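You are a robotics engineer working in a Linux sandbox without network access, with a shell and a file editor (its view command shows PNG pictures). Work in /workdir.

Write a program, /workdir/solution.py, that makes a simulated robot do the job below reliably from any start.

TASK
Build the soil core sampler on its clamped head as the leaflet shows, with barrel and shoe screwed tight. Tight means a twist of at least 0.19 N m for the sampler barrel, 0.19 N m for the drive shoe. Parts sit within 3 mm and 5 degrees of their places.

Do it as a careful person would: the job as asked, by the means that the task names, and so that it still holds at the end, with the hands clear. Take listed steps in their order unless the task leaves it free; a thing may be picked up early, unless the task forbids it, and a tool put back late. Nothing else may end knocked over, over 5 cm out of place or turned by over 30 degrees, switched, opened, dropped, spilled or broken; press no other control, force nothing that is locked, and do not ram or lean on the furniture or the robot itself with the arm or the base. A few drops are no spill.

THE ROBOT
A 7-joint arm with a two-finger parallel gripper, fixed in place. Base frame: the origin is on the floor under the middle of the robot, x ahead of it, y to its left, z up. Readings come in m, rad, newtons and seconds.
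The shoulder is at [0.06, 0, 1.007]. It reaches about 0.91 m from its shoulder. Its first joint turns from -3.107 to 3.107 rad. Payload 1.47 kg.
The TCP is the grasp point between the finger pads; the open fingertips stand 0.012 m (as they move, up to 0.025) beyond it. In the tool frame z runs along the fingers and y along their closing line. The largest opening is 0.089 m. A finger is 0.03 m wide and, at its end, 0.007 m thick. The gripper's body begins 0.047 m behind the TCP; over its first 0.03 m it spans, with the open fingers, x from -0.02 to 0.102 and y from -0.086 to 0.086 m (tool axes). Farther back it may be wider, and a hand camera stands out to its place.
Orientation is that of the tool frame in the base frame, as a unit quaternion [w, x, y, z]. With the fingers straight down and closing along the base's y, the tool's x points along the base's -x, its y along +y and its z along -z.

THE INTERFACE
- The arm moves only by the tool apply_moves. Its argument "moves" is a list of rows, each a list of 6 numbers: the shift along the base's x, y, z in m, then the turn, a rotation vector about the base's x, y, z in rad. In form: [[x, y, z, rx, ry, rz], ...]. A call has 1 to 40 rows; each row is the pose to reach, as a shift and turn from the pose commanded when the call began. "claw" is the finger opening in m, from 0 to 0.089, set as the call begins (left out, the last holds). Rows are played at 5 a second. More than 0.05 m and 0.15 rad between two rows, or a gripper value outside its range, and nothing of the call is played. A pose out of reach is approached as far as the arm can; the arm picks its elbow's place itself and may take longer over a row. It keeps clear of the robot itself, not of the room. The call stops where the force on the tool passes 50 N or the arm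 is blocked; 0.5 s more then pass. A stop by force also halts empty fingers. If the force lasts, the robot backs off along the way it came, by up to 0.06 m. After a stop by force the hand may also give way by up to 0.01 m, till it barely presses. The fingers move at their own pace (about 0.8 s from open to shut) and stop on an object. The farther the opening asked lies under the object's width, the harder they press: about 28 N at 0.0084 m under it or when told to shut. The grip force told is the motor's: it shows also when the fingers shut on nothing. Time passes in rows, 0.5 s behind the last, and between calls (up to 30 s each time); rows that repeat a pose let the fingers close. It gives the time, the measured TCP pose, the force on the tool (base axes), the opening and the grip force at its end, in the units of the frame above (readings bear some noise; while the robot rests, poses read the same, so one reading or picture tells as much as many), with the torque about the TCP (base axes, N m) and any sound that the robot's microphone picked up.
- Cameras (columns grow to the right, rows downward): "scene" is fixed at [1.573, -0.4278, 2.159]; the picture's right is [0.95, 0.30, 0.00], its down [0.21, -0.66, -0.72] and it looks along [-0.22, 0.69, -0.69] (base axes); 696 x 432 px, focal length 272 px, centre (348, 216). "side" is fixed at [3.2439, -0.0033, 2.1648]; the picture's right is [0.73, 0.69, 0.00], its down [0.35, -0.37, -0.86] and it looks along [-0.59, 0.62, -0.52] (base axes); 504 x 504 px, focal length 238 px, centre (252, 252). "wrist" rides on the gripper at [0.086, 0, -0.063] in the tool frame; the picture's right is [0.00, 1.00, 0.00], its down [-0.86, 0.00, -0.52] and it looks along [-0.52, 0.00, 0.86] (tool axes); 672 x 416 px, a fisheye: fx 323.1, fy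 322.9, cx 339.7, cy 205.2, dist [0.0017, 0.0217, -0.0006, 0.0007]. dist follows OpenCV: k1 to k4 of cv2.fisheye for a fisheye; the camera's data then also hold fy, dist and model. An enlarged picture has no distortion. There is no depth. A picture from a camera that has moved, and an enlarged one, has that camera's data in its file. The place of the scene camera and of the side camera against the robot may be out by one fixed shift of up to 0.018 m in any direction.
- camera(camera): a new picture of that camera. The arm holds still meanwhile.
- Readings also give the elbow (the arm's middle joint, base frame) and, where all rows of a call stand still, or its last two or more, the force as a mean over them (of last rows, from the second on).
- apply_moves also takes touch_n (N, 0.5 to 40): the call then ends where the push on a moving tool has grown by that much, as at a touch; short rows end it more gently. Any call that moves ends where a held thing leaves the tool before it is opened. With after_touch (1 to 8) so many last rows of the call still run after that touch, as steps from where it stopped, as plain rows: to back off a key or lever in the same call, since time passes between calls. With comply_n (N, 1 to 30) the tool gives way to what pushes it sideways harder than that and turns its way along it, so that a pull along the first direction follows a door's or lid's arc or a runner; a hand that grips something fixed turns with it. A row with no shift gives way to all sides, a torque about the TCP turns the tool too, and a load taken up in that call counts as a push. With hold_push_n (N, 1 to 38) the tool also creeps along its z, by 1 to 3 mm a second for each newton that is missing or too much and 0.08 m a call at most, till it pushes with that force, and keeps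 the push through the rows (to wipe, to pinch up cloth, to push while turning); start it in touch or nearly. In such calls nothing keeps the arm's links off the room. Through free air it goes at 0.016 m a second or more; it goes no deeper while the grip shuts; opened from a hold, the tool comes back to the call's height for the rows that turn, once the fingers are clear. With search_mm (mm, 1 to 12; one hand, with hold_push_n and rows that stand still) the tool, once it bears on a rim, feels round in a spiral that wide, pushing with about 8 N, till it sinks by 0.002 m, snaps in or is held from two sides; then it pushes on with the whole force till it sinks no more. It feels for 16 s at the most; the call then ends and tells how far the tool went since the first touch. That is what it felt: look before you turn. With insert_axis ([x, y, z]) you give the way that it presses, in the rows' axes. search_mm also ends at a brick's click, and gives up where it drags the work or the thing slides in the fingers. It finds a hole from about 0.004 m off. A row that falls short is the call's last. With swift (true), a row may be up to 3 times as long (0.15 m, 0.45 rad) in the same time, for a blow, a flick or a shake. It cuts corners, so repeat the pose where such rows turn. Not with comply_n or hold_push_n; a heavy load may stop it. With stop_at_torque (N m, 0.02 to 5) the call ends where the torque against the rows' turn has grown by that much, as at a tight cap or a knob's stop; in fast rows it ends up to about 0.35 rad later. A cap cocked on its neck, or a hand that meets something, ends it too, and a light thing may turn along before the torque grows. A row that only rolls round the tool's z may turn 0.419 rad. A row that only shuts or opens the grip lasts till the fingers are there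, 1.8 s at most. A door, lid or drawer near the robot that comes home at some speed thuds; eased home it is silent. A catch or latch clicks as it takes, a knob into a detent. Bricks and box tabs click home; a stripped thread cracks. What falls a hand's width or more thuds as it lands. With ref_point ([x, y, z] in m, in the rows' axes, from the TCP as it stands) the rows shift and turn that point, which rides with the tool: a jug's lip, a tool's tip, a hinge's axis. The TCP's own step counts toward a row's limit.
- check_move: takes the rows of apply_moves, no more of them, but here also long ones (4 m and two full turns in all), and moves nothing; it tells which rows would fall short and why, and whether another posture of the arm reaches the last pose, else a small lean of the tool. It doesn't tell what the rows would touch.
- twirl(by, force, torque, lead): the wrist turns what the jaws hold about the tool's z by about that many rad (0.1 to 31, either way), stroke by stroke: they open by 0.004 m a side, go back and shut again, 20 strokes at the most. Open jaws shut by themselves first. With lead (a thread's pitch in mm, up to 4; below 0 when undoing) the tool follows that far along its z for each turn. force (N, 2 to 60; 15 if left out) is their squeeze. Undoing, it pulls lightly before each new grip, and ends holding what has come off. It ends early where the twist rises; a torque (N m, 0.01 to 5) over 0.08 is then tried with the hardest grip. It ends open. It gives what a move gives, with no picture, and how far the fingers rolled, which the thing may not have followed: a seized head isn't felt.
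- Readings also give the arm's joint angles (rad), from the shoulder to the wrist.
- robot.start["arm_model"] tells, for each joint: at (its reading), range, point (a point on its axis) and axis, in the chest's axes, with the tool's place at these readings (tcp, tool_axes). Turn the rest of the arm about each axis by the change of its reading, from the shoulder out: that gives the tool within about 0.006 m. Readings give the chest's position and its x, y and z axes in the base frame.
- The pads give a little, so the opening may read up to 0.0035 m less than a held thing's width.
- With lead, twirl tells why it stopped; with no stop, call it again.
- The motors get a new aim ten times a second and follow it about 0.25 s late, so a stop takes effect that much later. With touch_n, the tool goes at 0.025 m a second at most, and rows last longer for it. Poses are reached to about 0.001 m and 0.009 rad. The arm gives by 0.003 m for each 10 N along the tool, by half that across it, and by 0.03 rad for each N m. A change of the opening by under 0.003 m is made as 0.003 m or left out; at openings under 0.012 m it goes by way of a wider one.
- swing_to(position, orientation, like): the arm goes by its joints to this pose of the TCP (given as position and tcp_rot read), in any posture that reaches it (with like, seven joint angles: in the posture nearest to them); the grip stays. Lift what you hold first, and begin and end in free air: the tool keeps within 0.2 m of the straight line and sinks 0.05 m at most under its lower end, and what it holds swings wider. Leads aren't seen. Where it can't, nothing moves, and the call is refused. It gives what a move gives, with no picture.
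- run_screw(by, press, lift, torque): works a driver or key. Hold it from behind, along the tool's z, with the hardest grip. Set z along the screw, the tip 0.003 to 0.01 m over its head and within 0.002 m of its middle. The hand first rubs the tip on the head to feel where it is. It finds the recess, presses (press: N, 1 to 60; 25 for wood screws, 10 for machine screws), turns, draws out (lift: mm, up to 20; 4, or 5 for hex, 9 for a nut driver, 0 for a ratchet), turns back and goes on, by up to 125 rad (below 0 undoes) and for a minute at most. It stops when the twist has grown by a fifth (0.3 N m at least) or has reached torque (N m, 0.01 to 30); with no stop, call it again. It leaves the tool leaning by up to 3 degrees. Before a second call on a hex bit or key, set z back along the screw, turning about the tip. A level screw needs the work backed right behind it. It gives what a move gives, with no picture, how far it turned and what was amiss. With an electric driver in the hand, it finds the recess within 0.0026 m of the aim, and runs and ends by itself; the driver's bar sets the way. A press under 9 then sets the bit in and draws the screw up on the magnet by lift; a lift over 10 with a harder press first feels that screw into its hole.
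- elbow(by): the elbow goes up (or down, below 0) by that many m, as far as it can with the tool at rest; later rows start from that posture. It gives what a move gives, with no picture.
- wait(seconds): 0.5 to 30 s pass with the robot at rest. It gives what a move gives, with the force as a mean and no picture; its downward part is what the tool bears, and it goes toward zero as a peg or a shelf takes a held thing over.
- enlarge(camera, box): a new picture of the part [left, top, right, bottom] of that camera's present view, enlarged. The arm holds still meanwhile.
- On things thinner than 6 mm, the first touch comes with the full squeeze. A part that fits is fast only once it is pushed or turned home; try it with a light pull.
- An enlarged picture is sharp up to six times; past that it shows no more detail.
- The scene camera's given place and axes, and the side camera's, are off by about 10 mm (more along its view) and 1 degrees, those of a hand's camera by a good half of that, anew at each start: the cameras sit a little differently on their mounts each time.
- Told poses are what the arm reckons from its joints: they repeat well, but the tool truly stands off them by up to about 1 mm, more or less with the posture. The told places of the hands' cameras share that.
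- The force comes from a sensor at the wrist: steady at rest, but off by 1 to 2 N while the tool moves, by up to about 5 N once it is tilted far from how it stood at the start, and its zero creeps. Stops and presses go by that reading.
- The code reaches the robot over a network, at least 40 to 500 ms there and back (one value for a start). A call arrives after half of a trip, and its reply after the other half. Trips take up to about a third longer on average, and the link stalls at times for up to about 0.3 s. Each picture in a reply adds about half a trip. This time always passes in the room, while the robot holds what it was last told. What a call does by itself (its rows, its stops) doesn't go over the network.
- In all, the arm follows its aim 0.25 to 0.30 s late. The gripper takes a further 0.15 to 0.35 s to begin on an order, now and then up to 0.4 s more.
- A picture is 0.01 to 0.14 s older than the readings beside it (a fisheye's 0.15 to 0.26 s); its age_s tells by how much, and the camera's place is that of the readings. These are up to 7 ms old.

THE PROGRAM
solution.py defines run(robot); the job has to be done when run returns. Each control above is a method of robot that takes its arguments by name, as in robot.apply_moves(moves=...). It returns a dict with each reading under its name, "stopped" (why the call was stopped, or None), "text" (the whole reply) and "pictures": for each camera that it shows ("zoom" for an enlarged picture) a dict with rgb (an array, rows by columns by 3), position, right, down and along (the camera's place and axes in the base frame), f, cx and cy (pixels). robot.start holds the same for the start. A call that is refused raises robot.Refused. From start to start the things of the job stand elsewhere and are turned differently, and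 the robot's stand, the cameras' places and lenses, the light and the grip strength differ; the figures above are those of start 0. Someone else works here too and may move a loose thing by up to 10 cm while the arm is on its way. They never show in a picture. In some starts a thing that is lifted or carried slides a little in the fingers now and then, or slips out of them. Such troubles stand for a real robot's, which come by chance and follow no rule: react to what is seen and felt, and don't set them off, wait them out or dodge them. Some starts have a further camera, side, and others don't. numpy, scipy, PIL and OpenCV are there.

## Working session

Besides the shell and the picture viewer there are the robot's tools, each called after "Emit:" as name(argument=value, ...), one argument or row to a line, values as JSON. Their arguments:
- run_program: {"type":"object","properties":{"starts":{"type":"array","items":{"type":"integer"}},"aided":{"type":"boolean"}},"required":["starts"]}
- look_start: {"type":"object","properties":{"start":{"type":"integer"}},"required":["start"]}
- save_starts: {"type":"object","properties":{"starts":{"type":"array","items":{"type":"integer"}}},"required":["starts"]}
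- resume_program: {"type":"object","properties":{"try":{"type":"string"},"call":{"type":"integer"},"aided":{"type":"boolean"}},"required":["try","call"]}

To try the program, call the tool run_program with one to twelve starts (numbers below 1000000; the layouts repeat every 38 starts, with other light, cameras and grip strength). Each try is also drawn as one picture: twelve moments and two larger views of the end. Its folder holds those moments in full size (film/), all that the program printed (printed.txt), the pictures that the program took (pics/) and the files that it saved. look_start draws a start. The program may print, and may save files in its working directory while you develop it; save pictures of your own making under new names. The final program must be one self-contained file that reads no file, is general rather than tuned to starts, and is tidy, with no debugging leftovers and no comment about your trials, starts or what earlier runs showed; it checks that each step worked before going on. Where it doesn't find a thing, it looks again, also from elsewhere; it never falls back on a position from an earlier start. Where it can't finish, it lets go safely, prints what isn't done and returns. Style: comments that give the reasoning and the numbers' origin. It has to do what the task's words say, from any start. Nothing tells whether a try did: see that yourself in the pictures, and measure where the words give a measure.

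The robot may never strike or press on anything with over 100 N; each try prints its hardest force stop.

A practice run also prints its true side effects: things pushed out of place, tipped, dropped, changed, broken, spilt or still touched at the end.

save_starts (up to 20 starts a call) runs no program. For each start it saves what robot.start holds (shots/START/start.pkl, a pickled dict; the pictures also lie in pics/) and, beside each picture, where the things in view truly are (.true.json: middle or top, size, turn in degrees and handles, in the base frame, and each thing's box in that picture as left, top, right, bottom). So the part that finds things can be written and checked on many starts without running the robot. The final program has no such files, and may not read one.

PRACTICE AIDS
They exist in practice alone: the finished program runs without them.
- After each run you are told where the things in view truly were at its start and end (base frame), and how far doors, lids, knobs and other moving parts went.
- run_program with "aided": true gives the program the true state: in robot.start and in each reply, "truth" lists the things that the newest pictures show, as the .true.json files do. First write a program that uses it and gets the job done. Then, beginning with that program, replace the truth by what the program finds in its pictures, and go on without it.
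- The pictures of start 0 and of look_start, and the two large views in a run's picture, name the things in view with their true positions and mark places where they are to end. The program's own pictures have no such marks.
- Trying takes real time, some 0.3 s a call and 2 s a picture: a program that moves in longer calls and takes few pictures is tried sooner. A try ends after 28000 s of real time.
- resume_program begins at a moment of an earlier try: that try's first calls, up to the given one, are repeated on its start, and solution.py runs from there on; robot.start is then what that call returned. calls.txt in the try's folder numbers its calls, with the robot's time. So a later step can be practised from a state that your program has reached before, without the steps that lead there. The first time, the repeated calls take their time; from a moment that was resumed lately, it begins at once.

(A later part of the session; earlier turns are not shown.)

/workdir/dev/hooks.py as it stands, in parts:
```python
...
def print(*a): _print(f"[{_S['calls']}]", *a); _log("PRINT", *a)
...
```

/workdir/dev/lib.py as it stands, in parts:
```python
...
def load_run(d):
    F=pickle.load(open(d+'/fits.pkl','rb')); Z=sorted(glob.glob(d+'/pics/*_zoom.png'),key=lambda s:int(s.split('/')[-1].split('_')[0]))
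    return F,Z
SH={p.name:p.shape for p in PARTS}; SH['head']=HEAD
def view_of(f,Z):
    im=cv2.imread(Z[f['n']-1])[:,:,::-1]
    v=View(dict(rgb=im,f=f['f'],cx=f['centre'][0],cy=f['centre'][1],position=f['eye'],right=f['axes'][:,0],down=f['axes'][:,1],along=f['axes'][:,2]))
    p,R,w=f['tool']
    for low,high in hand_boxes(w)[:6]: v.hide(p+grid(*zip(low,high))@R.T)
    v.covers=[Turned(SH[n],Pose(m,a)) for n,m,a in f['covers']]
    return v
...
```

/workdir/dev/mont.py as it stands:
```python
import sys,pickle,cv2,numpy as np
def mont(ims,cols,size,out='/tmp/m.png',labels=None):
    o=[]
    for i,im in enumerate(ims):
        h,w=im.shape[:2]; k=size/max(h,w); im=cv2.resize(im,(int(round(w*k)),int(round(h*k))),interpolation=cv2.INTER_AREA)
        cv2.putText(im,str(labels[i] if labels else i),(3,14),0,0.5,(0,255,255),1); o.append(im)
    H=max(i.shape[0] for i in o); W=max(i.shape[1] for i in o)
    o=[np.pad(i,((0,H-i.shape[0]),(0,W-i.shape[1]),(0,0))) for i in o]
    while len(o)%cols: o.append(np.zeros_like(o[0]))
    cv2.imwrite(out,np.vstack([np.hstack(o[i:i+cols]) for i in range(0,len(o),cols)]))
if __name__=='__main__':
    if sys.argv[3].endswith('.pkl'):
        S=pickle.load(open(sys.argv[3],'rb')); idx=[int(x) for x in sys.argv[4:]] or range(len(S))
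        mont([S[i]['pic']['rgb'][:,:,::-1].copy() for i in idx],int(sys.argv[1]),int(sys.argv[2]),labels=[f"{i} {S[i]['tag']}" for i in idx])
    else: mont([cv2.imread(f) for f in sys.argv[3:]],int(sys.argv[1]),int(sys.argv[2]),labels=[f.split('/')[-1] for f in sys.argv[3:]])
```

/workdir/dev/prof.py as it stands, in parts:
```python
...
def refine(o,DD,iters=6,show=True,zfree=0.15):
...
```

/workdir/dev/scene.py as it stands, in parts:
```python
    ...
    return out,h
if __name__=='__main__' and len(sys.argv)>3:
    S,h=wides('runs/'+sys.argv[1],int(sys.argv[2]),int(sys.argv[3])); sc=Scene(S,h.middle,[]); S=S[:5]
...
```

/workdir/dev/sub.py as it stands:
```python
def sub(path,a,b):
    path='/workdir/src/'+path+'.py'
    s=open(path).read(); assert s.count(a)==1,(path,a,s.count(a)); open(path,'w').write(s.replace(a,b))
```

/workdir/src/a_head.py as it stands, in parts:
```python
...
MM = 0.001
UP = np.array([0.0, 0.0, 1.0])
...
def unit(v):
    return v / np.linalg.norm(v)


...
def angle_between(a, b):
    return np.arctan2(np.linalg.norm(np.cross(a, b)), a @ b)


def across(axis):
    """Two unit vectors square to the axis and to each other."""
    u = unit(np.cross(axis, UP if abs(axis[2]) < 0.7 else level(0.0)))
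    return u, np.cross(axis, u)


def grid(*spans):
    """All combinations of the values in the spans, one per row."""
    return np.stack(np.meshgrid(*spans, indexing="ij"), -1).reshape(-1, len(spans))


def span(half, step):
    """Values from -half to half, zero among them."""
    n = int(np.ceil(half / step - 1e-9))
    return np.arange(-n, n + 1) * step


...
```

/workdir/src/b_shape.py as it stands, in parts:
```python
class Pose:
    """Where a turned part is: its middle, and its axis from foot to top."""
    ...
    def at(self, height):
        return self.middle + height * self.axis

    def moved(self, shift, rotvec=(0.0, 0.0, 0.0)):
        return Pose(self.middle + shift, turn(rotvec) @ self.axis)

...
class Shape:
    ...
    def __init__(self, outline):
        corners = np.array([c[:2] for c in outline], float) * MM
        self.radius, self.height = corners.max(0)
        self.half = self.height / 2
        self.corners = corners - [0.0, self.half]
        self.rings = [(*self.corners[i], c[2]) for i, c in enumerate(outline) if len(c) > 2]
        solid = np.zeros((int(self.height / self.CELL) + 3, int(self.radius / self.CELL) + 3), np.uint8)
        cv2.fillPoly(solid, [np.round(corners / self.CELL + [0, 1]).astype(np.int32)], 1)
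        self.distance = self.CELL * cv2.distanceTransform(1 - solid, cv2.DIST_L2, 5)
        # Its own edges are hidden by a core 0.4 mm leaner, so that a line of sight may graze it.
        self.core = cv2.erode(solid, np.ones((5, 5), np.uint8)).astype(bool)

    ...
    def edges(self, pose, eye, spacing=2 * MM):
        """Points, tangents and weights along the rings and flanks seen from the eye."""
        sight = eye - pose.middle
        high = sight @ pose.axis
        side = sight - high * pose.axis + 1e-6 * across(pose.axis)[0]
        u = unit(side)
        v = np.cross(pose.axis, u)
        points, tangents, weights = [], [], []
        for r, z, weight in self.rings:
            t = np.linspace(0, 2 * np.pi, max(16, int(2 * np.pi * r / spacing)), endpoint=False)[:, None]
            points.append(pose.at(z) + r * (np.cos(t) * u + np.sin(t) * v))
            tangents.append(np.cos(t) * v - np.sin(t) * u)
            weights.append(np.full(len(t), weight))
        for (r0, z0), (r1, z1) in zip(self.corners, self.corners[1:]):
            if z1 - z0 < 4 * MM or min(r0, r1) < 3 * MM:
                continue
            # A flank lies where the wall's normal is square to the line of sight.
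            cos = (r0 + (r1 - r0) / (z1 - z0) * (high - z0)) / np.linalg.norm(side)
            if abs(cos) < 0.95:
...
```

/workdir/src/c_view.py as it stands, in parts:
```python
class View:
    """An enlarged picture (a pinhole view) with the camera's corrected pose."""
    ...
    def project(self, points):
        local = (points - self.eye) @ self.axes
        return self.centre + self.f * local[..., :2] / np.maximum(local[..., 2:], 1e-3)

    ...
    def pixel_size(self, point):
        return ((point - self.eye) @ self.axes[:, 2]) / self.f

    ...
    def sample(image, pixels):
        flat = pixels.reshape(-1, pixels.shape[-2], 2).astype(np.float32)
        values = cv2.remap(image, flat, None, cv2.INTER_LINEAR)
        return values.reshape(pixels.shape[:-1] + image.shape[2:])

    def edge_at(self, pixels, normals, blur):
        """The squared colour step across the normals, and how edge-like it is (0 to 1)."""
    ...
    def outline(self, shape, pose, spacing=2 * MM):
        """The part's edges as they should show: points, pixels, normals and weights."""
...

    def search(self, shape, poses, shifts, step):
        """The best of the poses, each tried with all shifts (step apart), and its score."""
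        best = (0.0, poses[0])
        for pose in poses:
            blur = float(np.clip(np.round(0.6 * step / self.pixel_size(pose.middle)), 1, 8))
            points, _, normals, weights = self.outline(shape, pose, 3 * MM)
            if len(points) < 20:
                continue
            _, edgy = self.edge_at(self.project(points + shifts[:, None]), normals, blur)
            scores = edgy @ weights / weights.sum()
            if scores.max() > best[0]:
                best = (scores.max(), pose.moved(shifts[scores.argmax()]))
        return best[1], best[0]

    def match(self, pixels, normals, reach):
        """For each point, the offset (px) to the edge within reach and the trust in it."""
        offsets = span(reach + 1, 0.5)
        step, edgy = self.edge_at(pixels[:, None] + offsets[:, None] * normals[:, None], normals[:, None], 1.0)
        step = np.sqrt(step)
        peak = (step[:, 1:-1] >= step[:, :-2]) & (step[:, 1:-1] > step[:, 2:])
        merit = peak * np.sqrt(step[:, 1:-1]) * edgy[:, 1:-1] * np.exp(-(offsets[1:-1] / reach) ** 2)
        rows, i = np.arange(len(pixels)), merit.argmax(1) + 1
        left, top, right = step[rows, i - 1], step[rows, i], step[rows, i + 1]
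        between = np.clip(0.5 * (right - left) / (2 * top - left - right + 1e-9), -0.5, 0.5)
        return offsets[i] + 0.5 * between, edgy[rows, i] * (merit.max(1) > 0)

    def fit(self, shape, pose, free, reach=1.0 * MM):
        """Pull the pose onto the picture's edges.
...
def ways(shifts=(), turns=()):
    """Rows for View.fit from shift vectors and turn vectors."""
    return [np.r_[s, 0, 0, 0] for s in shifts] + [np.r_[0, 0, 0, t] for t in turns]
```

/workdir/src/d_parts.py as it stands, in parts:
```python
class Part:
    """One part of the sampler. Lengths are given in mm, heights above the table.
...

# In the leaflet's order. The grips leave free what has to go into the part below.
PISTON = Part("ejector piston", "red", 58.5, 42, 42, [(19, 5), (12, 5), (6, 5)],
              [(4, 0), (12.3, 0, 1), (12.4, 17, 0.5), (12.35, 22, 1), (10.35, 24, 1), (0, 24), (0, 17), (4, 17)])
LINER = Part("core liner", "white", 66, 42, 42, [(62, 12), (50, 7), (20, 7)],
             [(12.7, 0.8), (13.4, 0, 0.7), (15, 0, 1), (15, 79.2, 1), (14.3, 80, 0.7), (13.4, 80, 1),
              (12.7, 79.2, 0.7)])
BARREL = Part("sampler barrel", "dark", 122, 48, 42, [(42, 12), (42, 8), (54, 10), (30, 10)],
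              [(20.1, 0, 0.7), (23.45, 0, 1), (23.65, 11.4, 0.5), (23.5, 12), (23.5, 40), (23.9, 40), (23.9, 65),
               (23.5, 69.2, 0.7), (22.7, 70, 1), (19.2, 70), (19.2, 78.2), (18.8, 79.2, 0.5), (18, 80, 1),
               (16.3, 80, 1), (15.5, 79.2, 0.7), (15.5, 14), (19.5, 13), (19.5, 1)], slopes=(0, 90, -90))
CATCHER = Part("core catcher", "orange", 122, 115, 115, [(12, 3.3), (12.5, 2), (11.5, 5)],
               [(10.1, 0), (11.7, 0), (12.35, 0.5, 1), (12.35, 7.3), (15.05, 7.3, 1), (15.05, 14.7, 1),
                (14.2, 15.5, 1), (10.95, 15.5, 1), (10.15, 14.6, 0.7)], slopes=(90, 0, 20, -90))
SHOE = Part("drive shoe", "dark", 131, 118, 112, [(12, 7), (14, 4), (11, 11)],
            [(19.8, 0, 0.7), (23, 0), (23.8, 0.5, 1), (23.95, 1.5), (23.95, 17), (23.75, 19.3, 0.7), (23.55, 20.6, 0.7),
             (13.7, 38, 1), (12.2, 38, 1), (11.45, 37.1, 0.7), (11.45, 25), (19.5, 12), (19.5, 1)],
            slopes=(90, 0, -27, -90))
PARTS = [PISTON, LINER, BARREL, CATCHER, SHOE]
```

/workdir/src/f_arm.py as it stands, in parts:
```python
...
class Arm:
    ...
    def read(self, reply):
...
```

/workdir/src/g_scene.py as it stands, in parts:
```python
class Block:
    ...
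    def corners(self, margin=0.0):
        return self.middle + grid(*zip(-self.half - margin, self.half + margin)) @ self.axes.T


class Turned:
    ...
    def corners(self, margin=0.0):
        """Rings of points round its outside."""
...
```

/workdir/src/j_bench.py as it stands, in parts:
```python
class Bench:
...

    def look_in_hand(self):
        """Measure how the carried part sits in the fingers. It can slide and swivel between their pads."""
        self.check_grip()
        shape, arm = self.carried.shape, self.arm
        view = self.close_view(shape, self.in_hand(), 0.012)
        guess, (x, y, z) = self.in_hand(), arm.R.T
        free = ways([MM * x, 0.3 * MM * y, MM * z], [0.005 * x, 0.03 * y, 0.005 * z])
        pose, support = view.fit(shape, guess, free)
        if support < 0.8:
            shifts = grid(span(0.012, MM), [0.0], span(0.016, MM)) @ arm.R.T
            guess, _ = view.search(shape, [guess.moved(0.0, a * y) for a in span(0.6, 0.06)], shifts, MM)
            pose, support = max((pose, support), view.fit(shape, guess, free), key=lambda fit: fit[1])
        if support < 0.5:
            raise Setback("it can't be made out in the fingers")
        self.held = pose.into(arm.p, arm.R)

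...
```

```bash
cd /workdir && cat > /tmp/b65.py <<'E'
exec(open('/workdir/dev/lib.py').read())
F,Z=load_run('/workdir/runs/017_start42')
f=[f for f in F if f['n']==65 and f['name']=='sampler barrel'][0]; v=view_of(f,Z); p=Pose(f['middle'],f['axis'])
print(v.rgb.shape,v.f,v.pixel_size(p.middle),np.linalg.norm(v.eye-p.middle))
im=cv2.resize((255*(v.rgb[:,:,::-1]/255)**0.6).astype('u1'),None,fx=3,fy=3,interpolation=cv2.INTER_CUBIC)
for u in v.outline(BARREL.shape,p)[1]: cv2.circle(im,(int(u[0]*3+1.5),int(u[1]*3+1.5)),1,(0,0,255),-1)
cv2.imwrite('/tmp/m.png',im[300:1650,400:1900])
for zs in (0.4,1,2,4,8):
    q,s=v.fit(BARREL.shape,p,ways(np.diag([2.,2.,zs])*MM*[3,3,1],[0.05*UP,0.02*across(p.axis)[0]])); print(zs,round(s,2),((q.middle-p.middle)*1e3).round(1))
ray=unit(p.middle-v.eye)
for d in (-4,-2,0,2,4,6,8):
    q,s=v.fit(BARREL.shape,p.moved(ray*d*MM),ways(np.diag([1.,1.,.3])*MM,[0.05*UP,0.02*across(p.axis)[0]])); print(d,round(s,2),((q.middle-p.middle)*1e3).round(1))
E
python3 /tmp/b65.py; grep "\] mount" runs/017_start42/log.txt | tail -1
```

```text
(672, 672, 3) 1821.0 0.00021158132701699686 0.43469415953532975
0.4 0.53 [ 0.1  0.1 -0.2]
1 0.64 [ 0.6  0.5 -1.2]
2 0.68 [ 0.9  0.7 -1.9]
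4 0.68 [ 1.1  0.8 -2.2]
8 0.68 [ 1.1  0.8 -2.3]
-4 0.46 [-1.4 -1.4  3.5]
-2 0.52 [-0.7 -0.8  1.7]
0 0.52 [ 0.   0.  -0.1]
2 0.66 [ 0.9  0.6 -1.8]
4 0.66 [ 1.7  1.2 -3.5]
6 0.65 [ 2.6  1.9 -5.2]
8 0.63 [ 3.4  2.5 -7. ]
[ 28   35.6] mount [  1.    0.8   1.    2.    2.7 -15.5] head [0.6263 0.2644 0.7843] res [0.05 0.13 0.19 0.12 0.04 0.16 0.15]
```

View /tmp/m.png

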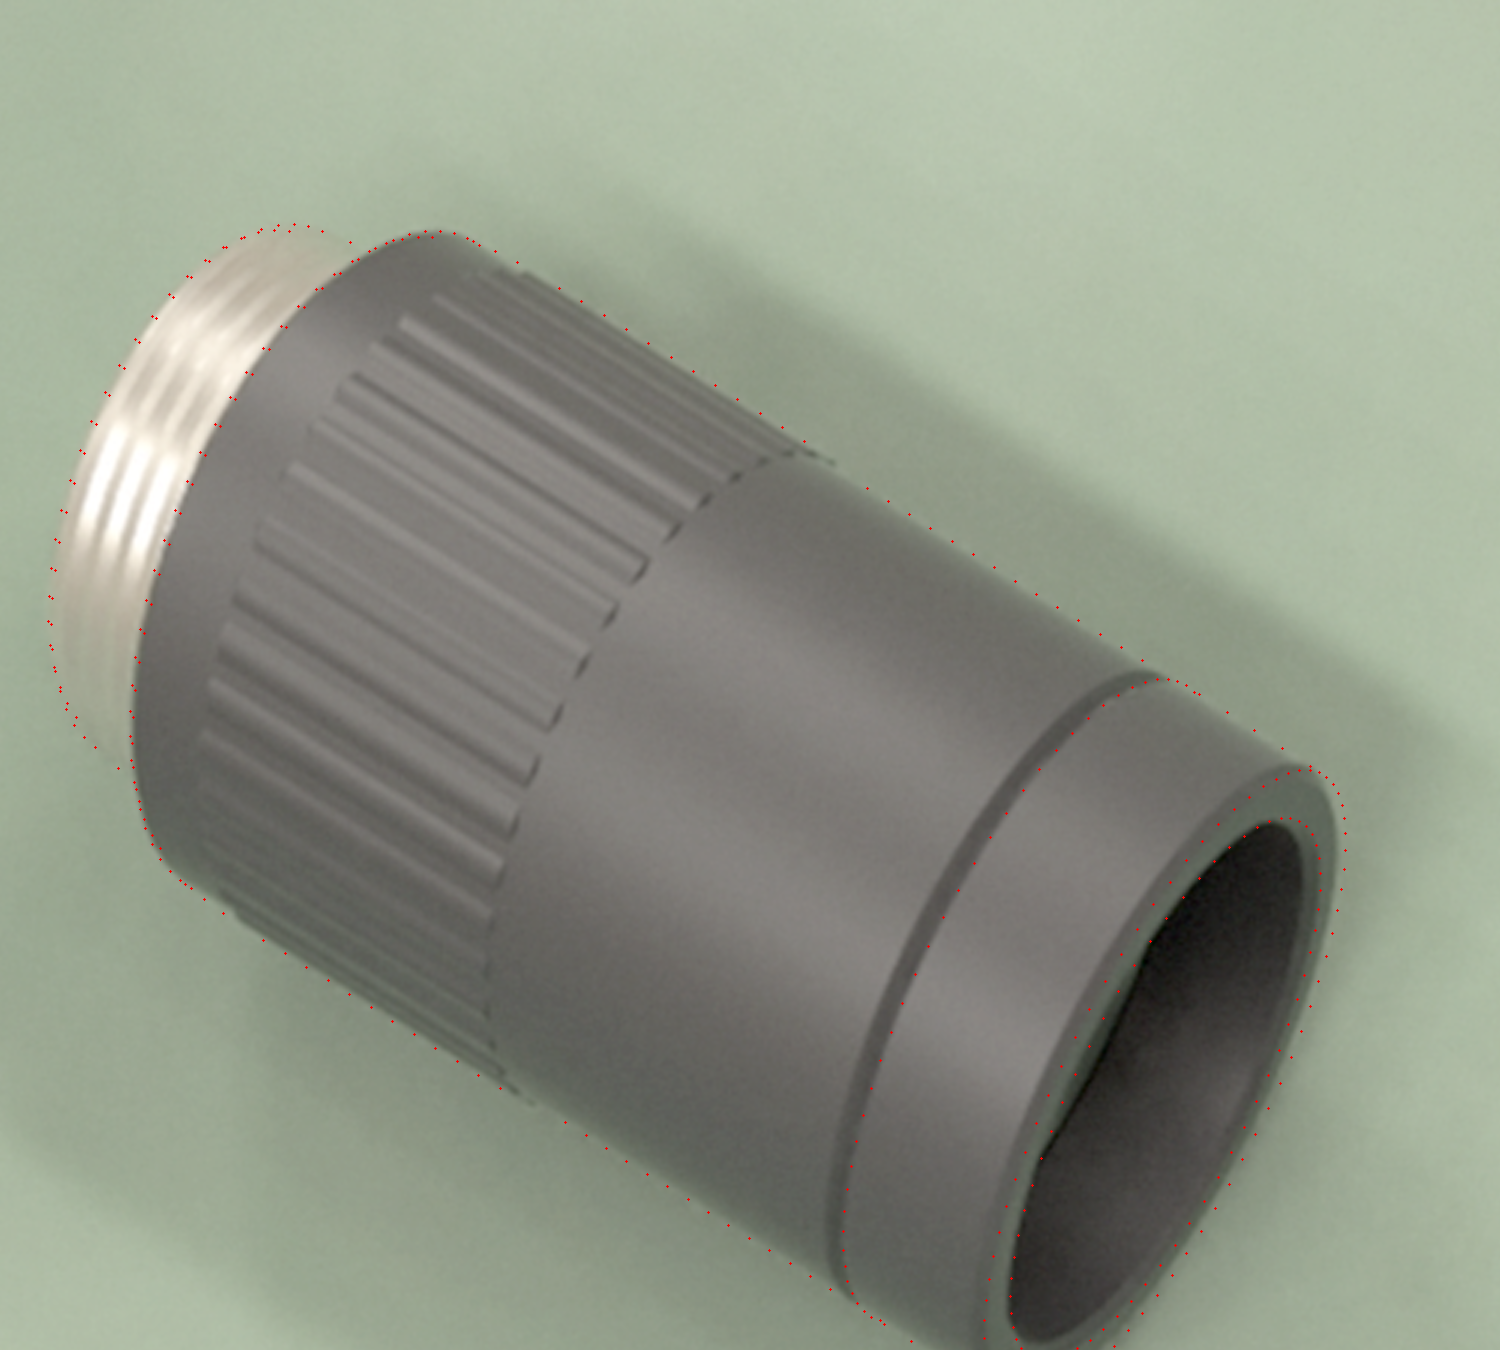

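```bash
cd /workdir && cp -r src /tmp/src_017 && python3 - <<'E'
exec(open('dev/sub.py').read())
sub('b_shape','''        self.rings = [(*self.corners[i], c[2]) for i, c in enumerate(outline) if len(c) > 2]
''','''        self.rings = [(i, c[2]) for i, c in enumerate(outline) if len(c) > 2]
        # Row i is the outward normal, as (radial, axial), of the face from corner i to the next.
        self.normals = (np.roll(corners, -1, 0) - corners)[:, ::-1] * [1, -1]
''')
sub('b_shape','''        for r, z, weight in self.rings:
            t = np.linspace(0, 2 * np.pi, max(16, int(2 * np.pi * r / spacing)), endpoint=False)[:, None]
''','''        for i, weight in self.rings:
            r, z = self.corners[i]
            t = np.linspace(0, 2 * np.pi, max(16, int(2 * np.pi * r / spacing)), endpoint=False)
            # A ring shows only where one of the two faces that meet in it is turned to the eye.
            to_eye = np.c_[np.linalg.norm(side) * np.cos(t) - r, np.full(len(t), high - z)]
            t = t[(to_eye @ self.normals[[i - 1, i]].T > 0).any(1), None]
''')
E
cat > /tmp/rf.py <<'E'
exec(open('/workdir/dev/prof.py').read())
def alldata(name,runs,zs,minsup=0.55,cap=70,who=('fit_on_table','look_on_head')):
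    D=[]
    for run in runs:
        F,Z=load_run(run); seen={}
        for f in F:
            if f['name']==name and f['truth'] and f['support']>minsup and f['who'].startswith(who) and np.linalg.norm(f['middle']-f['truth']['centre'])<.003:
                if f['truth']['tilt'] in (0,90) and (f['truth']['tilt']==90 or f['axis'][2]>0) and f['support']>seen.get(f['n'],{'support':0})['support']: seen[f['n']]=f
        for f in seen.values():
            z=min(zs,key=lambda z:abs(z-f['truth']['centre'][2]))
            if abs(z-f['truth']['centre'][2])<.0011: D.append(dict(v=view_of(f,Z),pose=Pose(f['middle'],f['axis']),z=z,t=None,tag=f"{run[-2:]}/{f['n']}"))
    print(len(D)); rng=np.random.default_rng(0); return [D[i] for i in rng.permutation(len(D))[:cap]]
R=[r for r in sorted(glob.glob('/workdir/runs/017_start*')) if not r.endswith('43')]
k=sys.argv[1]
if k=='b':
    o=[(19.5,0.8,.5),(20.3, 0, 0.7), (22.7, 0, 1),(23.5,0.8,1), (23.5, 11.2, 0.5), (22.7,12),(23.5, 12.8,.5), (23.5, 40), (23.87, 40), (23.87, 65),(23.5,65),
               (23.5, 69.2, 0.7), (22.7, 70, 1), (18.2,70),(19.0, 70.8,.5), (19.0, 79.2, 0.5), (18.2, 80, 1),
               (16.3, 80, 1), (15.5, 79.2, 0.7), (15.5,70.8,.5),(15.5, 12,.5), (19.5, 12)]
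    o,ims,lab=refine(o,alldata('sampler barrel',R,[.7637,.78,.822,.828]),5,zfree=.7)
if k=='l':
    o=[(12.7, 0.8,.7), (13.45, 0, 1), (14.3,0,.7),(15.05, 0.8, 1), (15.05, 79.2, 1), (14.3, 80, 0.7), (13.45, 80, 1),(12.7, 79.2, 0.7)]
    o,ims,lab=refine(o,alldata('core liner',R,[.755,.78,.822]),5,zfree=.7)
if k=='s':
    o=[(19.5,.8),(20.3, 0, 0.7), (22.7, 0,1), (23.5, 0.8, 1), (23.5,2),(23.9, 2), (23.9, 17), (23.5,17),(23.5, 19.2, 0.7), (22.7,20),(23.3, 20.8, 0.7),
             (13.7, 38, 1), (12.2, 38, 1), (11.45, 37.1, 0.7), (11.45, 25), (19.5, 12)]
    o,ims,lab=refine(o,alldata('drive shoe',R,[.759,.871,.877]),5,zfree=.7)
if k=='p':
    o=[(4, 0), (11.6,0,1),(12.4, 0.8, 1), (12.4, 17, 0.5), (12.35, 22, 1), (10.35, 24, 1), (0, 24), (0, 17), (4, 17)]
    o,ims,lab=refine(o,alldata('ejector piston',R,[.752,.794]),5,zfree=.7)
if k=='c':
    o=[(10.1, 0), (11.55, 0), (12.35, 0.8, 1), (12.35, 7.),(14.25,7), (15.05, 7.8, 1), (15.05, 14.7, 1),(14.2, 15.5, 1), (10.95, 15.5, 1), (10.15, 14.6, 0.7)]
    o,ims,lab=refine(o,alldata('core catcher',R,[.74775,.86275]),5,zfree=.7)
mont(ims[:6],3,600); import shutil; shutil.copy('/tmp/m.png',f'/tmp/m_{k}.png')
E
sed -i 's/; print(d\[.tag.\],round(sup,2).*$//' dev/prof.py; sed -i "s/    print('\\\\n',' '.join(rep)); return/    print('\\\\n',' '.join(rep),'sup',np.percentile(sups,[0,10,50,90]).round(2)); return/" dev/prof.py
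(for k in s p c; do python3 /tmp/rf.py $k; done > /tmp/l.txt 2>&1 &) ; python3 /tmp/rf.py b;  python3 /tmp/rf.py l; sleep 20; cat /tmp/l.txt
```

```text
94

flanks
0 389 [23.28 23.46 23.53] | 4 486 [23.38 23.49 23.54] | 8 359 [23.44 23.52 23.56] | 12 132 [23.38 23.47 23.52] | 16 655 [23.38 23.47 23.51] | 20 672 [23.37 23.46 23.51] | 24 547 [23.38 23.47 23.5 ] | 28 684 [23.38 23.46 23.5 ] | 32 691 [23.4  23.45 23.5 ] | 36 260 [23.41 23.47 23.57] | 40 264 [23.77 23.84 23.88] | 44 668 [23.75 23.84 23.88] | 48 665 [23.76 23.84 23.88] | 52 662 [23.76 23.84 23.87] | 56 576 [23.76 23.83 23.87] | 60 488 [23.77 23.84 23.88] | 64 382 [23.37 23.44 23.51] | 68 208 [19.13 23.38 23.47] | 72 344 [19.05 19.11 19.14] | 76 289 [18.99 19.08 19.12] | 
 (19.41,0.81 dz-0.00 s0.85 n1278) (20.31,0.00 dz-0.04 s0.65 n2159) (22.74,0.00 dz+0.06 s0.71 n3600) (23.55,0.80 dz+0.00 s0.69 n4822) (23.63,11.34 dz-0.00 s0.74 n5094) (23.54,12.85 dz-0.00 s0.72 n4764) (23.48,69.14 dz-0.00 s0.68 n5635) (22.67,69.96 dz-0.01 s0.65 n5410) (18.78,70.64 dz-0.00 s0.76 n2726) (18.79,79.16 dz-0.00 s0.64 n5112) (17.98,80.00 dz-0.02 s0.68 n6074) (16.33,80.00 dz+0.01 s0.74 n4692) (15.53,79.10 dz-0.00 s0.90 n3347) (15.51,70.70 dz-0.00 s0.77 n783) (15.12,11.34 dz-0.00 s0.70 n307) sup [0.55 0.68 0.77 0.87]
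50

flanks
8 472 [15.02 15.04 15.07] | 12 490 [15.01 15.04 15.07] | 16 484 [15.01 15.04 15.07] | 20 457 [15.01 15.04 15.07] | 24 430 [15.01 15.04 15.07] | 28 356 [14.99 15.03 15.07] | 32 458 [15.   15.04 15.07] | 36 458 [15.02 15.04 15.07] | 40 489 [15.02 15.04 15.06] | 44 485 [15.02 15.04 15.06] | 48 480 [15.02 15.04 15.06] | 52 483 [15.01 15.04 15.06] | 56 480 [15.02 15.04 15.06] | 60 480 [15.02 15.03 15.06] | 64 384 [15.02 15.03 15.06] | 68 478 [15.01 15.03 15.05] | 
 (12.76,0.62 dz-0.02 s0.89 n158) (13.45,0.00 dz+0.00 snan n0) (14.48,0.00 dz-0.03 s1.00 n28) (15.00,0.49 dz+0.01 s0.96 n1421) (15.01,79.17 dz+0.00 s0.91 n4196) (14.31,80.00 dz+0.03 s0.73 n4450) (13.45,80.00 dz+0.00 s0.71 n4200) (12.72,79.19 dz+0.00 s0.98 n3685) sup [0.8  0.84 0.89 0.94]
numpy/_core/fromnumeric.py:3860: RuntimeWarning: Mean of empty slice.
  return _methods._mean(a, axis=axis, dtype=dtype,
numpy/_core/_methods.py:144: RuntimeWarning: invalid value encountered in scalar divide
  ret = ret.dtype.type(ret / rcount)
55

flanks
0 88 [23.83 23.91 23.96] | 4 458 [23.86 23.93 23.98] | 8 373 [23.86 23.93 23.96] | 12 472 [23.84 23.9  23.95] | 20 161 [22.08 22.36 22.55] | 24 401 [20.16 20.65 21.15] | 28 406 [17.81 18.3  18.78] | 32 327 [15.49 15.95 16.42] | 36 82 [14.6  14.64 14.96] | 
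 (20.30,0.00 dz+0.00 snan n0) (22.70,0.00 dz+0.00 snan n0) (23.69,0.62 dz+0.04 s0.59 n3707) (23.79,19.72 dz-0.01 s0.75 n6450) (23.53,20.59 dz-0.01 s0.76 n6101) (13.71,38.00 dz-0.02 s0.92 n4693) (12.23,38.00 dz+0.01 s0.94 n4149) (11.51,36.99 dz+0.01 s0.86 n3698) sup [0.64 0.75 0.88 0.95]
numpy/_core/fromnumeric.py:3860: RuntimeWarning: Mean of empty slice.
  return _methods._mean(a, axis=axis, dtype=dtype,
numpy/_core/_methods.py:144: RuntimeWarning: invalid value encountered in scalar divide
  ret = ret.dtype.type(ret / rcount)
53

flanks
0 297 [12.39 12.43 12.45] | 4 402 [12.34 12.42 12.45] | 8 520 [12.31 12.39 12.43] | 12 417 [12.34 12.41 12.44] | 16 212 [12.34 12.38 12.43] | 20 212 [12.39 12.41 12.42] | 
 (11.60,0.00 dz+0.00 snan n0) (12.42,0.55 dz-0.00 s0.97 n1472) (12.47,17.01 dz-0.01 s0.66 n1891) (12.41,21.94 dz-0.01 s0.99 n3921) (10.41,24.00 dz+0.01 s0.89 n3445) sup [0.78 0.89 0.95 0.98]
41

flanks
4 81 [14.99 15.05 15.07] | 8 319 [14.98 15.03 15.07] | 12 161 [15.02 15.04 15.06] | 
 (12.54,0.77 dz-0.01 s0.83 n638) (15.04,7.16 dz-0.01 s0.90 n1719) (15.05,14.62 dz-0.01 s0.99 n3521) (14.25,15.50 dz+0.04 s0.83 n3612) (10.97,15.50 dz+0.01 s0.90 n2757) (10.16,14.63 dz-0.00 s0.89 n2520) sup [0.76 0.86 0.95 0.97]
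numpy/_core/fromnumeric.py:3860: RuntimeWarning: Mean of empty slice.
  return _methods._mean(a, axis=axis, dtype=dtype,
numpy/_core/_methods.py:144: RuntimeWarning: invalid value encountered in scalar divide
  ret = ret.dtype.type(ret / rcount)
```

```bash
cd /workdir && python3 - <<'E'
exec(open('dev/sub.py').read())
s=open('src/d_parts.py').read()
i=s.index('# In the leaflet')
s=s[:i]+'''# In the leaflet's order. The grips leave free what has to go into the part below.
PISTON = Part("ejector piston", "red", 58.5, 42, 42, [(19, 5), (12, 5), (6, 5)],
              [(4, 0, 3), (11.8, 0, 0.7), (12.4, 0.6, 1), (12.4, 17, 0.5), (12.4, 22, 1), (10.4, 24, 1), (0, 24),
               (0, 17), (4, 17)])
LINER = Part("core liner", "white", 66, 42, 42, [(62, 12), (50, 7), (20, 7)],
             [(12.7, 0.8, 1), (13.45, 0, 0.7), (14.3, 0, 0.7), (15, 0.8, 1), (15, 79.2, 1), (14.3, 80, 0.7),
              (13.45, 80, 0.7), (12.7, 79.2, 1)], slopes=(90, 0))
BARREL = Part("sampler barrel", "dark", 122, 48, 42, [(42, 12), (42, 8), (54, 10), (30, 10)],
              [(19.45, 0.8, 1), (20.3, 0, 0.5), (22.7, 0, 0.7), (23.5, 0.8, 0.7), (23.55, 11.3, 0.7), (22.7, 12),
               (23.5, 12.8, 0.7), (23.45, 40), (23.85, 40), (23.85, 65), (23.45, 65), (23.5, 69.15, 0.7),
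               (22.7, 70, 0.5), (18.2, 70), (18.8, 70.65, 0.7), (19.1, 71.5), (19.1, 78.4), (18.8, 79.15, 0.5),
               (18, 80, 0.7), (16.3, 80, 0.7), (15.5, 79.1, 1), (15.5, 70.7, 0.7), (15.5, 12), (19.45, 12)],
              slopes=(0, 90, -90))
CATCHER = Part("core catcher", "orange", 122, 115, 115, [(12, 3.3), (12.5, 2), (11.5, 5)],
               [(10.1, 0), (11.7, 0), (12.5, 0.8, 1), (12.5, 7.1), (15.05, 7.2, 1), (15.05, 14.65, 1),
                (14.25, 15.5, 1), (10.95, 15.5, 1), (10.15, 14.65, 1)], slopes=(90, 0, 20, -90))
SHOE = Part("drive shoe", "dark", 131, 118, 112, [(12, 7), (14, 4), (11, 11)],
            [(19.45, 0.8, 1), (20.3, 0, 0.5), (22.9, 0, 0.7), (23.7, 0.6, 0.7), (23.9, 2), (23.9, 17),
             (23.8, 19.7, 0.7), (23.55, 20.6, 0.7), (13.7, 38, 1), (12.2, 38, 1), (11.5, 37, 1), (11.5, 25),
             (19.45, 12)], slopes=(90, 0, -27, -90))
PARTS = [PISTON, LINER, BARREL, CATCHER, SHOE]


'''
open('src/d_parts.py','w').write(s)
sub('c_view','''    def search(self, shape, poses, shifts, step):
        """The best of the poses, each tried with all shifts (step apart), and its score."""
        best = (0.0, poses[0])
        for pose in poses:
            blur = float(np.clip(np.round(0.6 * step / self.pixel_size(pose.middle)), 1, 8))
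            points, _, normals, weights = self.outline(shape, pose, 3 * MM)
            if len(points) < 20:
                continue
            _, edgy = self.edge_at(self.project(points + shifts[:, None]), normals, blur)
            scores = edgy @ weights / weights.sum()
            if scores.max() > best[0]:
                best = (scores.max(), pose.moved(shifts[scores.argmax()]))
        return best[1], best[0]
''','''    def search(self, shape, poses, shifts, step):
        """Try each pose with all shifts (step apart). Returns distinct (pose, score) pairs, the best first."""
        found = [(poses[0], 0.0)]
        for pose in poses:
            blur = float(np.clip(np.round(0.6 * step / self.pixel_size(pose.middle)), 1, 8))
            points, _, normals, weights = self.outline(shape, pose, 3 * MM)
            if len(points) < 20:
                continue
            _, edgy = self.edge_at(self.project(points + shifts[:, None]), normals, blur)
            scores = edgy @ weights / weights.sum()
            for _ in range(3):
                best = shifts[scores.argmax()]
                found.append((pose.moved(best), scores.max()))
                scores[np.linalg.norm(shifts - best, axis=1) < 1.5 * step] = 0.0
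        return sorted(found, key=lambda one: -one[1])

    def locate(self, shape, poses, shifts, step, free, tries=4):
        """Search, then fit. Chamfers and grooves lie side by side, so more than the best find is tried."""
        best = (poses[0], 0.0)
        for pose, _ in self.search(shape, poses, shifts, step)[:tries]:
            best = max(best, self.fit(shape, pose, free), key=lambda fit: fit[1])
            if best[1] > PLAIN or best[1] < 0.15:
                break
        return best
''')
E
cat > /tmp/bh.py <<'E'
exec(open('/workdir/dev/lib.py').read())
PLAIN=0.8
def hand_data():
    D=[]
    for run in sorted(glob.glob('/workdir/runs/017_start*')):
        if run.endswith('43'): continue
        F,Z=load_run(run); seen={}
        for f in F:
            if f['truth'] and f['who'].startswith('look_in_hand') and f['support']>seen.get(f['n'],{'support':0})['support']: seen[f['n']]=f
        D+=[(run,f,Z) for f in seen.values()]
    return D
def frees(R):
    x,y,z=R.T; return ways([MM*x,0.3*MM*y,MM*z],[0.005*x,0.03*y,0.005*z])
if __name__=='__main__':
  out=[]
  D=hand_data(); print(len(D))
  for i,(run,f,Z) in enumerate(D):
    if i%2!=int(sys.argv[1]): continue
    v=view_of(f,Z); sh=SH[f['name']]; R=f['tool'][1]; p=Pose(f['middle'],f['axis'])
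    p,s=v.fit(sh,p,frees(R))
    if s<0.7:
        p2,s2=v.locate(sh,[p.moved(0,a*R[:,1]) for a in span(.3,.03)],grid(span(.012,.7*MM),[0.],span(.012,.7*MM))@R.T,.7*MM,frees(R),12)
        if s2>s: p,s=p2,s2
    print(run[-2:],f['n'],f['name'],f['who'][13:24],'%.2f %.2f'%(f['support'],s),((p.middle-f['truth']['centre'])*1e3).round(1),f['truth']['tilt'],round(np.degrees(angle_between(p.axis,UP))))
    out.append((run,f,p.middle,p.axis,s))
  pickle.dump(out,open(f'/tmp/hand{sys.argv[1]}.pkl','wb'))
E
(python3 /tmp/bh.py 0 > /tmp/h0.txt &); python3 /tmp/bh.py 1 > /tmp/h1.txt; sleep 5; cat /tmp/h0.txt /tmp/h1.txt | awk '$7<0.76' | sort -k7 | head -70
```

```text
219
219
53 85 core liner put_on<brin 0.72 0.71 [-0.8 -0.3 -0.3] 180 0
42 104 sampler barrel push_on<put 0.79 0.74 [ 0.  -0.6  0.3] 0 0
```

```bash
cd /workdir && cat /tmp/h0.txt /tmp/h1.txt | grep -E "^42 (86|87|79|78)"; cat /tmp/h0.txt /tmp/h1.txt | awk 'NF>6{n[$4]++; a[$4]+=$6; b[$4]+=$7; if(!($4 in m)||$7<m[$4])m[$4]=$7} END{for(k in n)print k,n[k],a[k]/n[k],b[k]/n[k],m[k]}'
cat > /tmp/bh2.py <<'E'
exec(open('/tmp/bh.py').read().split("if __name__")[0])
D=pickle.load(open('/tmp/hand0.pkl','rb'))+pickle.load(open('/tmp/hand1.pkl','rb'))
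rng=np.random.default_rng(1); da,st,tries=map(float,sys.argv[1:4]); bad=0; n=0; t0=time.process_time(); ZZ={}
for run,f,m,a,s in D:
    if f['name']!='sampler barrel' and rng.random()<0.7: continue
    Z=ZZ.setdefault(run,load_run(run)[1]); v=view_of(f,Z); sh=SH[f['name']]; R=f['tool'][1]; true=Pose(m,a); x,y,z=R.T
    for k in range(2):
        sc=[0.3,1][k]; g=true.moved(sc*MM*(rng.uniform(-8,8)*x+rng.uniform(-10,10)*z),sc*rng.uniform(-.3,.3)*y)
        p,s1=v.fit(sh,g,frees(R))
        if s1<PLAIN:
            p,s1=max((p,s1),v.locate(sh,[g.moved(0,a*y) for a in span(.6,da)],grid(span(.012,st*MM),[0.],span(.016,st*MM))@R.T,st*MM,frees(R),int(tries)),key=lambda f:f[1])
        e=np.linalg.norm(p.at(-sh.half)-true.at(-sh.half)); n+=1
        if e>0.9*MM: bad+=1; print(run[-2:],f['n'],f['name'],'%.2f %.2f err %.1f'%(s,s1,e*1e3))
print(sys.argv[1:],bad,'of',n,'cpu each %.2f'%((time.process_time()-t0)/n))
E
(python3 /tmp/bh2.py 0.06 1 1 | tail -1 > /tmp/a.txt &); python3 /tmp/bh2.py 0.04 1 6; cat /tmp/a.txt
```

```text
42 79 sampler barrel put_down<br 0.77 0.84 [ 0.6 -0.7  0.2] 89 88
42 86 sampler barrel put_on<brin 0.38 0.85 [ 0.2 -0.4 -0.3] 4 4
42 78 sampler barrel pick<bring 0.72 0.78 [ 0.2 -0.4 -0.1] 90 90
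42 87 sampler barrel put_down<ma 0.33 0.77 [ 0.5 -0.6 -0.2] 5 5
barrel 48 0.802083 0.843333 0.74
catcher 42 0.909048 0.906905 0.84
liner 45 0.820444 0.835333 0.71
piston 44 0.939773 0.934091 0.89
shoe 40 0.8865 0.897 0.84
47 52 sampler barrel 0.78 0.42 err 2.6
47 52 sampler barrel 0.78 0.42 err 16.2
52 61 sampler barrel 0.84 0.49 err 1.9
52 61 sampler barrel 0.84 0.38 err 18.7
56 61 sampler barrel 0.86 0.48 err 2.3
56 61 sampler barrel 0.86 0.46 err 14.0
66 26 ejector piston 0.94 0.94 err 1.3
66 26 ejector piston 0.94 0.81 err 3.3
66 48 sampler barrel 0.82 0.38 err 18.9
67 27 ejector piston 0.93 0.92 err 1.1
67 63 core catcher 0.93 0.94 err 1.5
t8 51 sampler barrel 0.86 0.45 err 9.1
t8 54 sampler barrel 0.81 0.46 err 2.3
t8 54 sampler barrel 0.81 0.51 err 12.2
40 42 core liner 0.83 0.86 err 1.0
42 85 sampler barrel 0.78 0.41 err 3.4
53 138 core catcher 0.87 0.88 err 1.0
56 73 core catcher 0.92 0.90 err 0.9
56 73 core catcher 0.92 0.85 err 1.5
66 47 sampler barrel 0.90 0.36 err 18.3
66 60 core catcher 0.89 0.87 err 1.3
t8 53 sampler barrel 0.83 0.44 err 11.8
t8 53 sampler barrel 0.83 0.66 err 1.3
['0.04', '1', '6'] 23 of 190 cpu each 0.50
['0.06', '1', '1'] 45 of 190 cpu each 0.34
```

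```bash
cd /workdir && cat > /tmp/bh3.py <<'E'
exec(open('/tmp/bh.py').read().split("if __name__")[0])
D=[d for d in pickle.load(open('/tmp/hand0.pkl','rb'))+pickle.load(open('/tmp/hand1.pkl','rb')) if d[1]['name']=='sampler barrel']
def mk(bl,hid,top):
    def search(self, shape, poses, shifts, step):
        found = [(poses[0], 0.0)]
        for pose in poses:
            points, _, normals, weights = self.outline(shape, pose, 3 * MM)
            if len(points) < 20: continue
            blur = float(np.clip(np.round(bl * step / np.median(self.pixel_size(points))), 1, 8))
            px=self.project(points + shifts[:, None])
            _, edgy = self.edge_at(px, normals, blur)
            if hid: edgy=np.where(self.sample(self.hidden,px)>0,hid,edgy)
            scores = edgy @ weights / weights.sum()
            for _ in range(top):
                best = shifts[scores.argmax()]
                found.append((pose.moved(best), scores.max()))
                scores[np.linalg.norm(shifts - best, axis=1) < 1.5 * step] = 0.0
        return sorted(found, key=lambda one: -one[1])
    return search
V=[(run,f,view_of(f,load_run(run)[1]),Pose(m,a)) for run,f,m,a,s in D]
for cfg in eval(sys.argv[1]):
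    da,st,tries,bl,hid,top=cfg; View.search=mk(bl,hid,top)
    rng=np.random.default_rng(1); bad=[]; t0=time.process_time()
    for run,f,v,true in V:
        sh=BARREL.shape; R=f['tool'][1]; x,y,z=R.T
        g=true.moved(MM*(rng.uniform(-8,8)*x+rng.uniform(-10,10)*z),rng.uniform(-.3,.3)*y)
        p,s1=v.locate(sh,[g.moved(0,a*y) for a in span(.6,da)],grid(span(.012,st*MM),[0.],span(.016,st*MM))@R.T,st*MM,frees(R),tries)
        if np.linalg.norm(p.at(-sh.half)-true.at(-sh.half))>1.5*MM: bad.append(f"{run[-2:]}/{f['n']}")
    print(cfg,len(bad),'of',len(V),'cpu %.2f'%((time.process_time()-t0)/len(V)),bad,flush=True)
E
(python3 /tmp/bh3.py "[(.04,1,6,.6,0,3),(.04,1,6,.3,0,3),(.04,1,6,1.,0,3),(.04,1,6,.6,.3,3)]" > /tmp/a.txt &); python3 /tmp/bh3.py "[(.04,.6,6,.6,0,3),(.04,.6,6,.3,0,3),(.04,1,20,.3,0,3)]"; sleep 5; cat /tmp/a.txt
```

```text
(0.04, 0.6, 6, 0.6, 0, 3) 4 of 48 cpu 2.26 ['47/52', '56/61', 't8/54', 't8/53']
(0.04, 0.6, 6, 0.3, 0, 3) 1 of 48 cpu 2.15 ['t8/54']
(0.04, 1, 20, 0.3, 0, 3) 0 of 48 cpu 0.71 []
(0.04, 1, 6, 0.6, 0, 3) 13 of 48 cpu 0.83 ['47/49', '47/52', '52/61', '56/61', '66/45', '66/48', 't8/51', 't8/54', '42/85', '66/44', '66/47', 't8/50', 't8/53']
(0.04, 1, 6, 0.3, 0, 3) 4 of 48 cpu 0.71 ['47/52', '56/61', 't8/54', 't8/53']
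(0.04, 1, 6, 1.0, 0, 3) 26 of 48 cpu 0.88 ['42/86', '42/100', '47/49', '47/52', '52/51', '52/58', '52/61', '53/118', '56/61', '66/45', '66/48', 't8/51', 't8/54', '42/85', '42/87', '47/48', '47/51', '52/50', '52/57', '52/60', '56/60', '66/44', '66/47', '67/46', 't8/50', 't8/53']
(0.04, 1, 6, 0.6, 0.3, 3) 14 of 48 cpu 0.74 ['47/49', '47/52', '52/61', '56/61', '66/45', '66/48', 't8/51', 't8/54', '42/85', '47/51', '66/44', '66/47', 't8/50', 't8/53']
```

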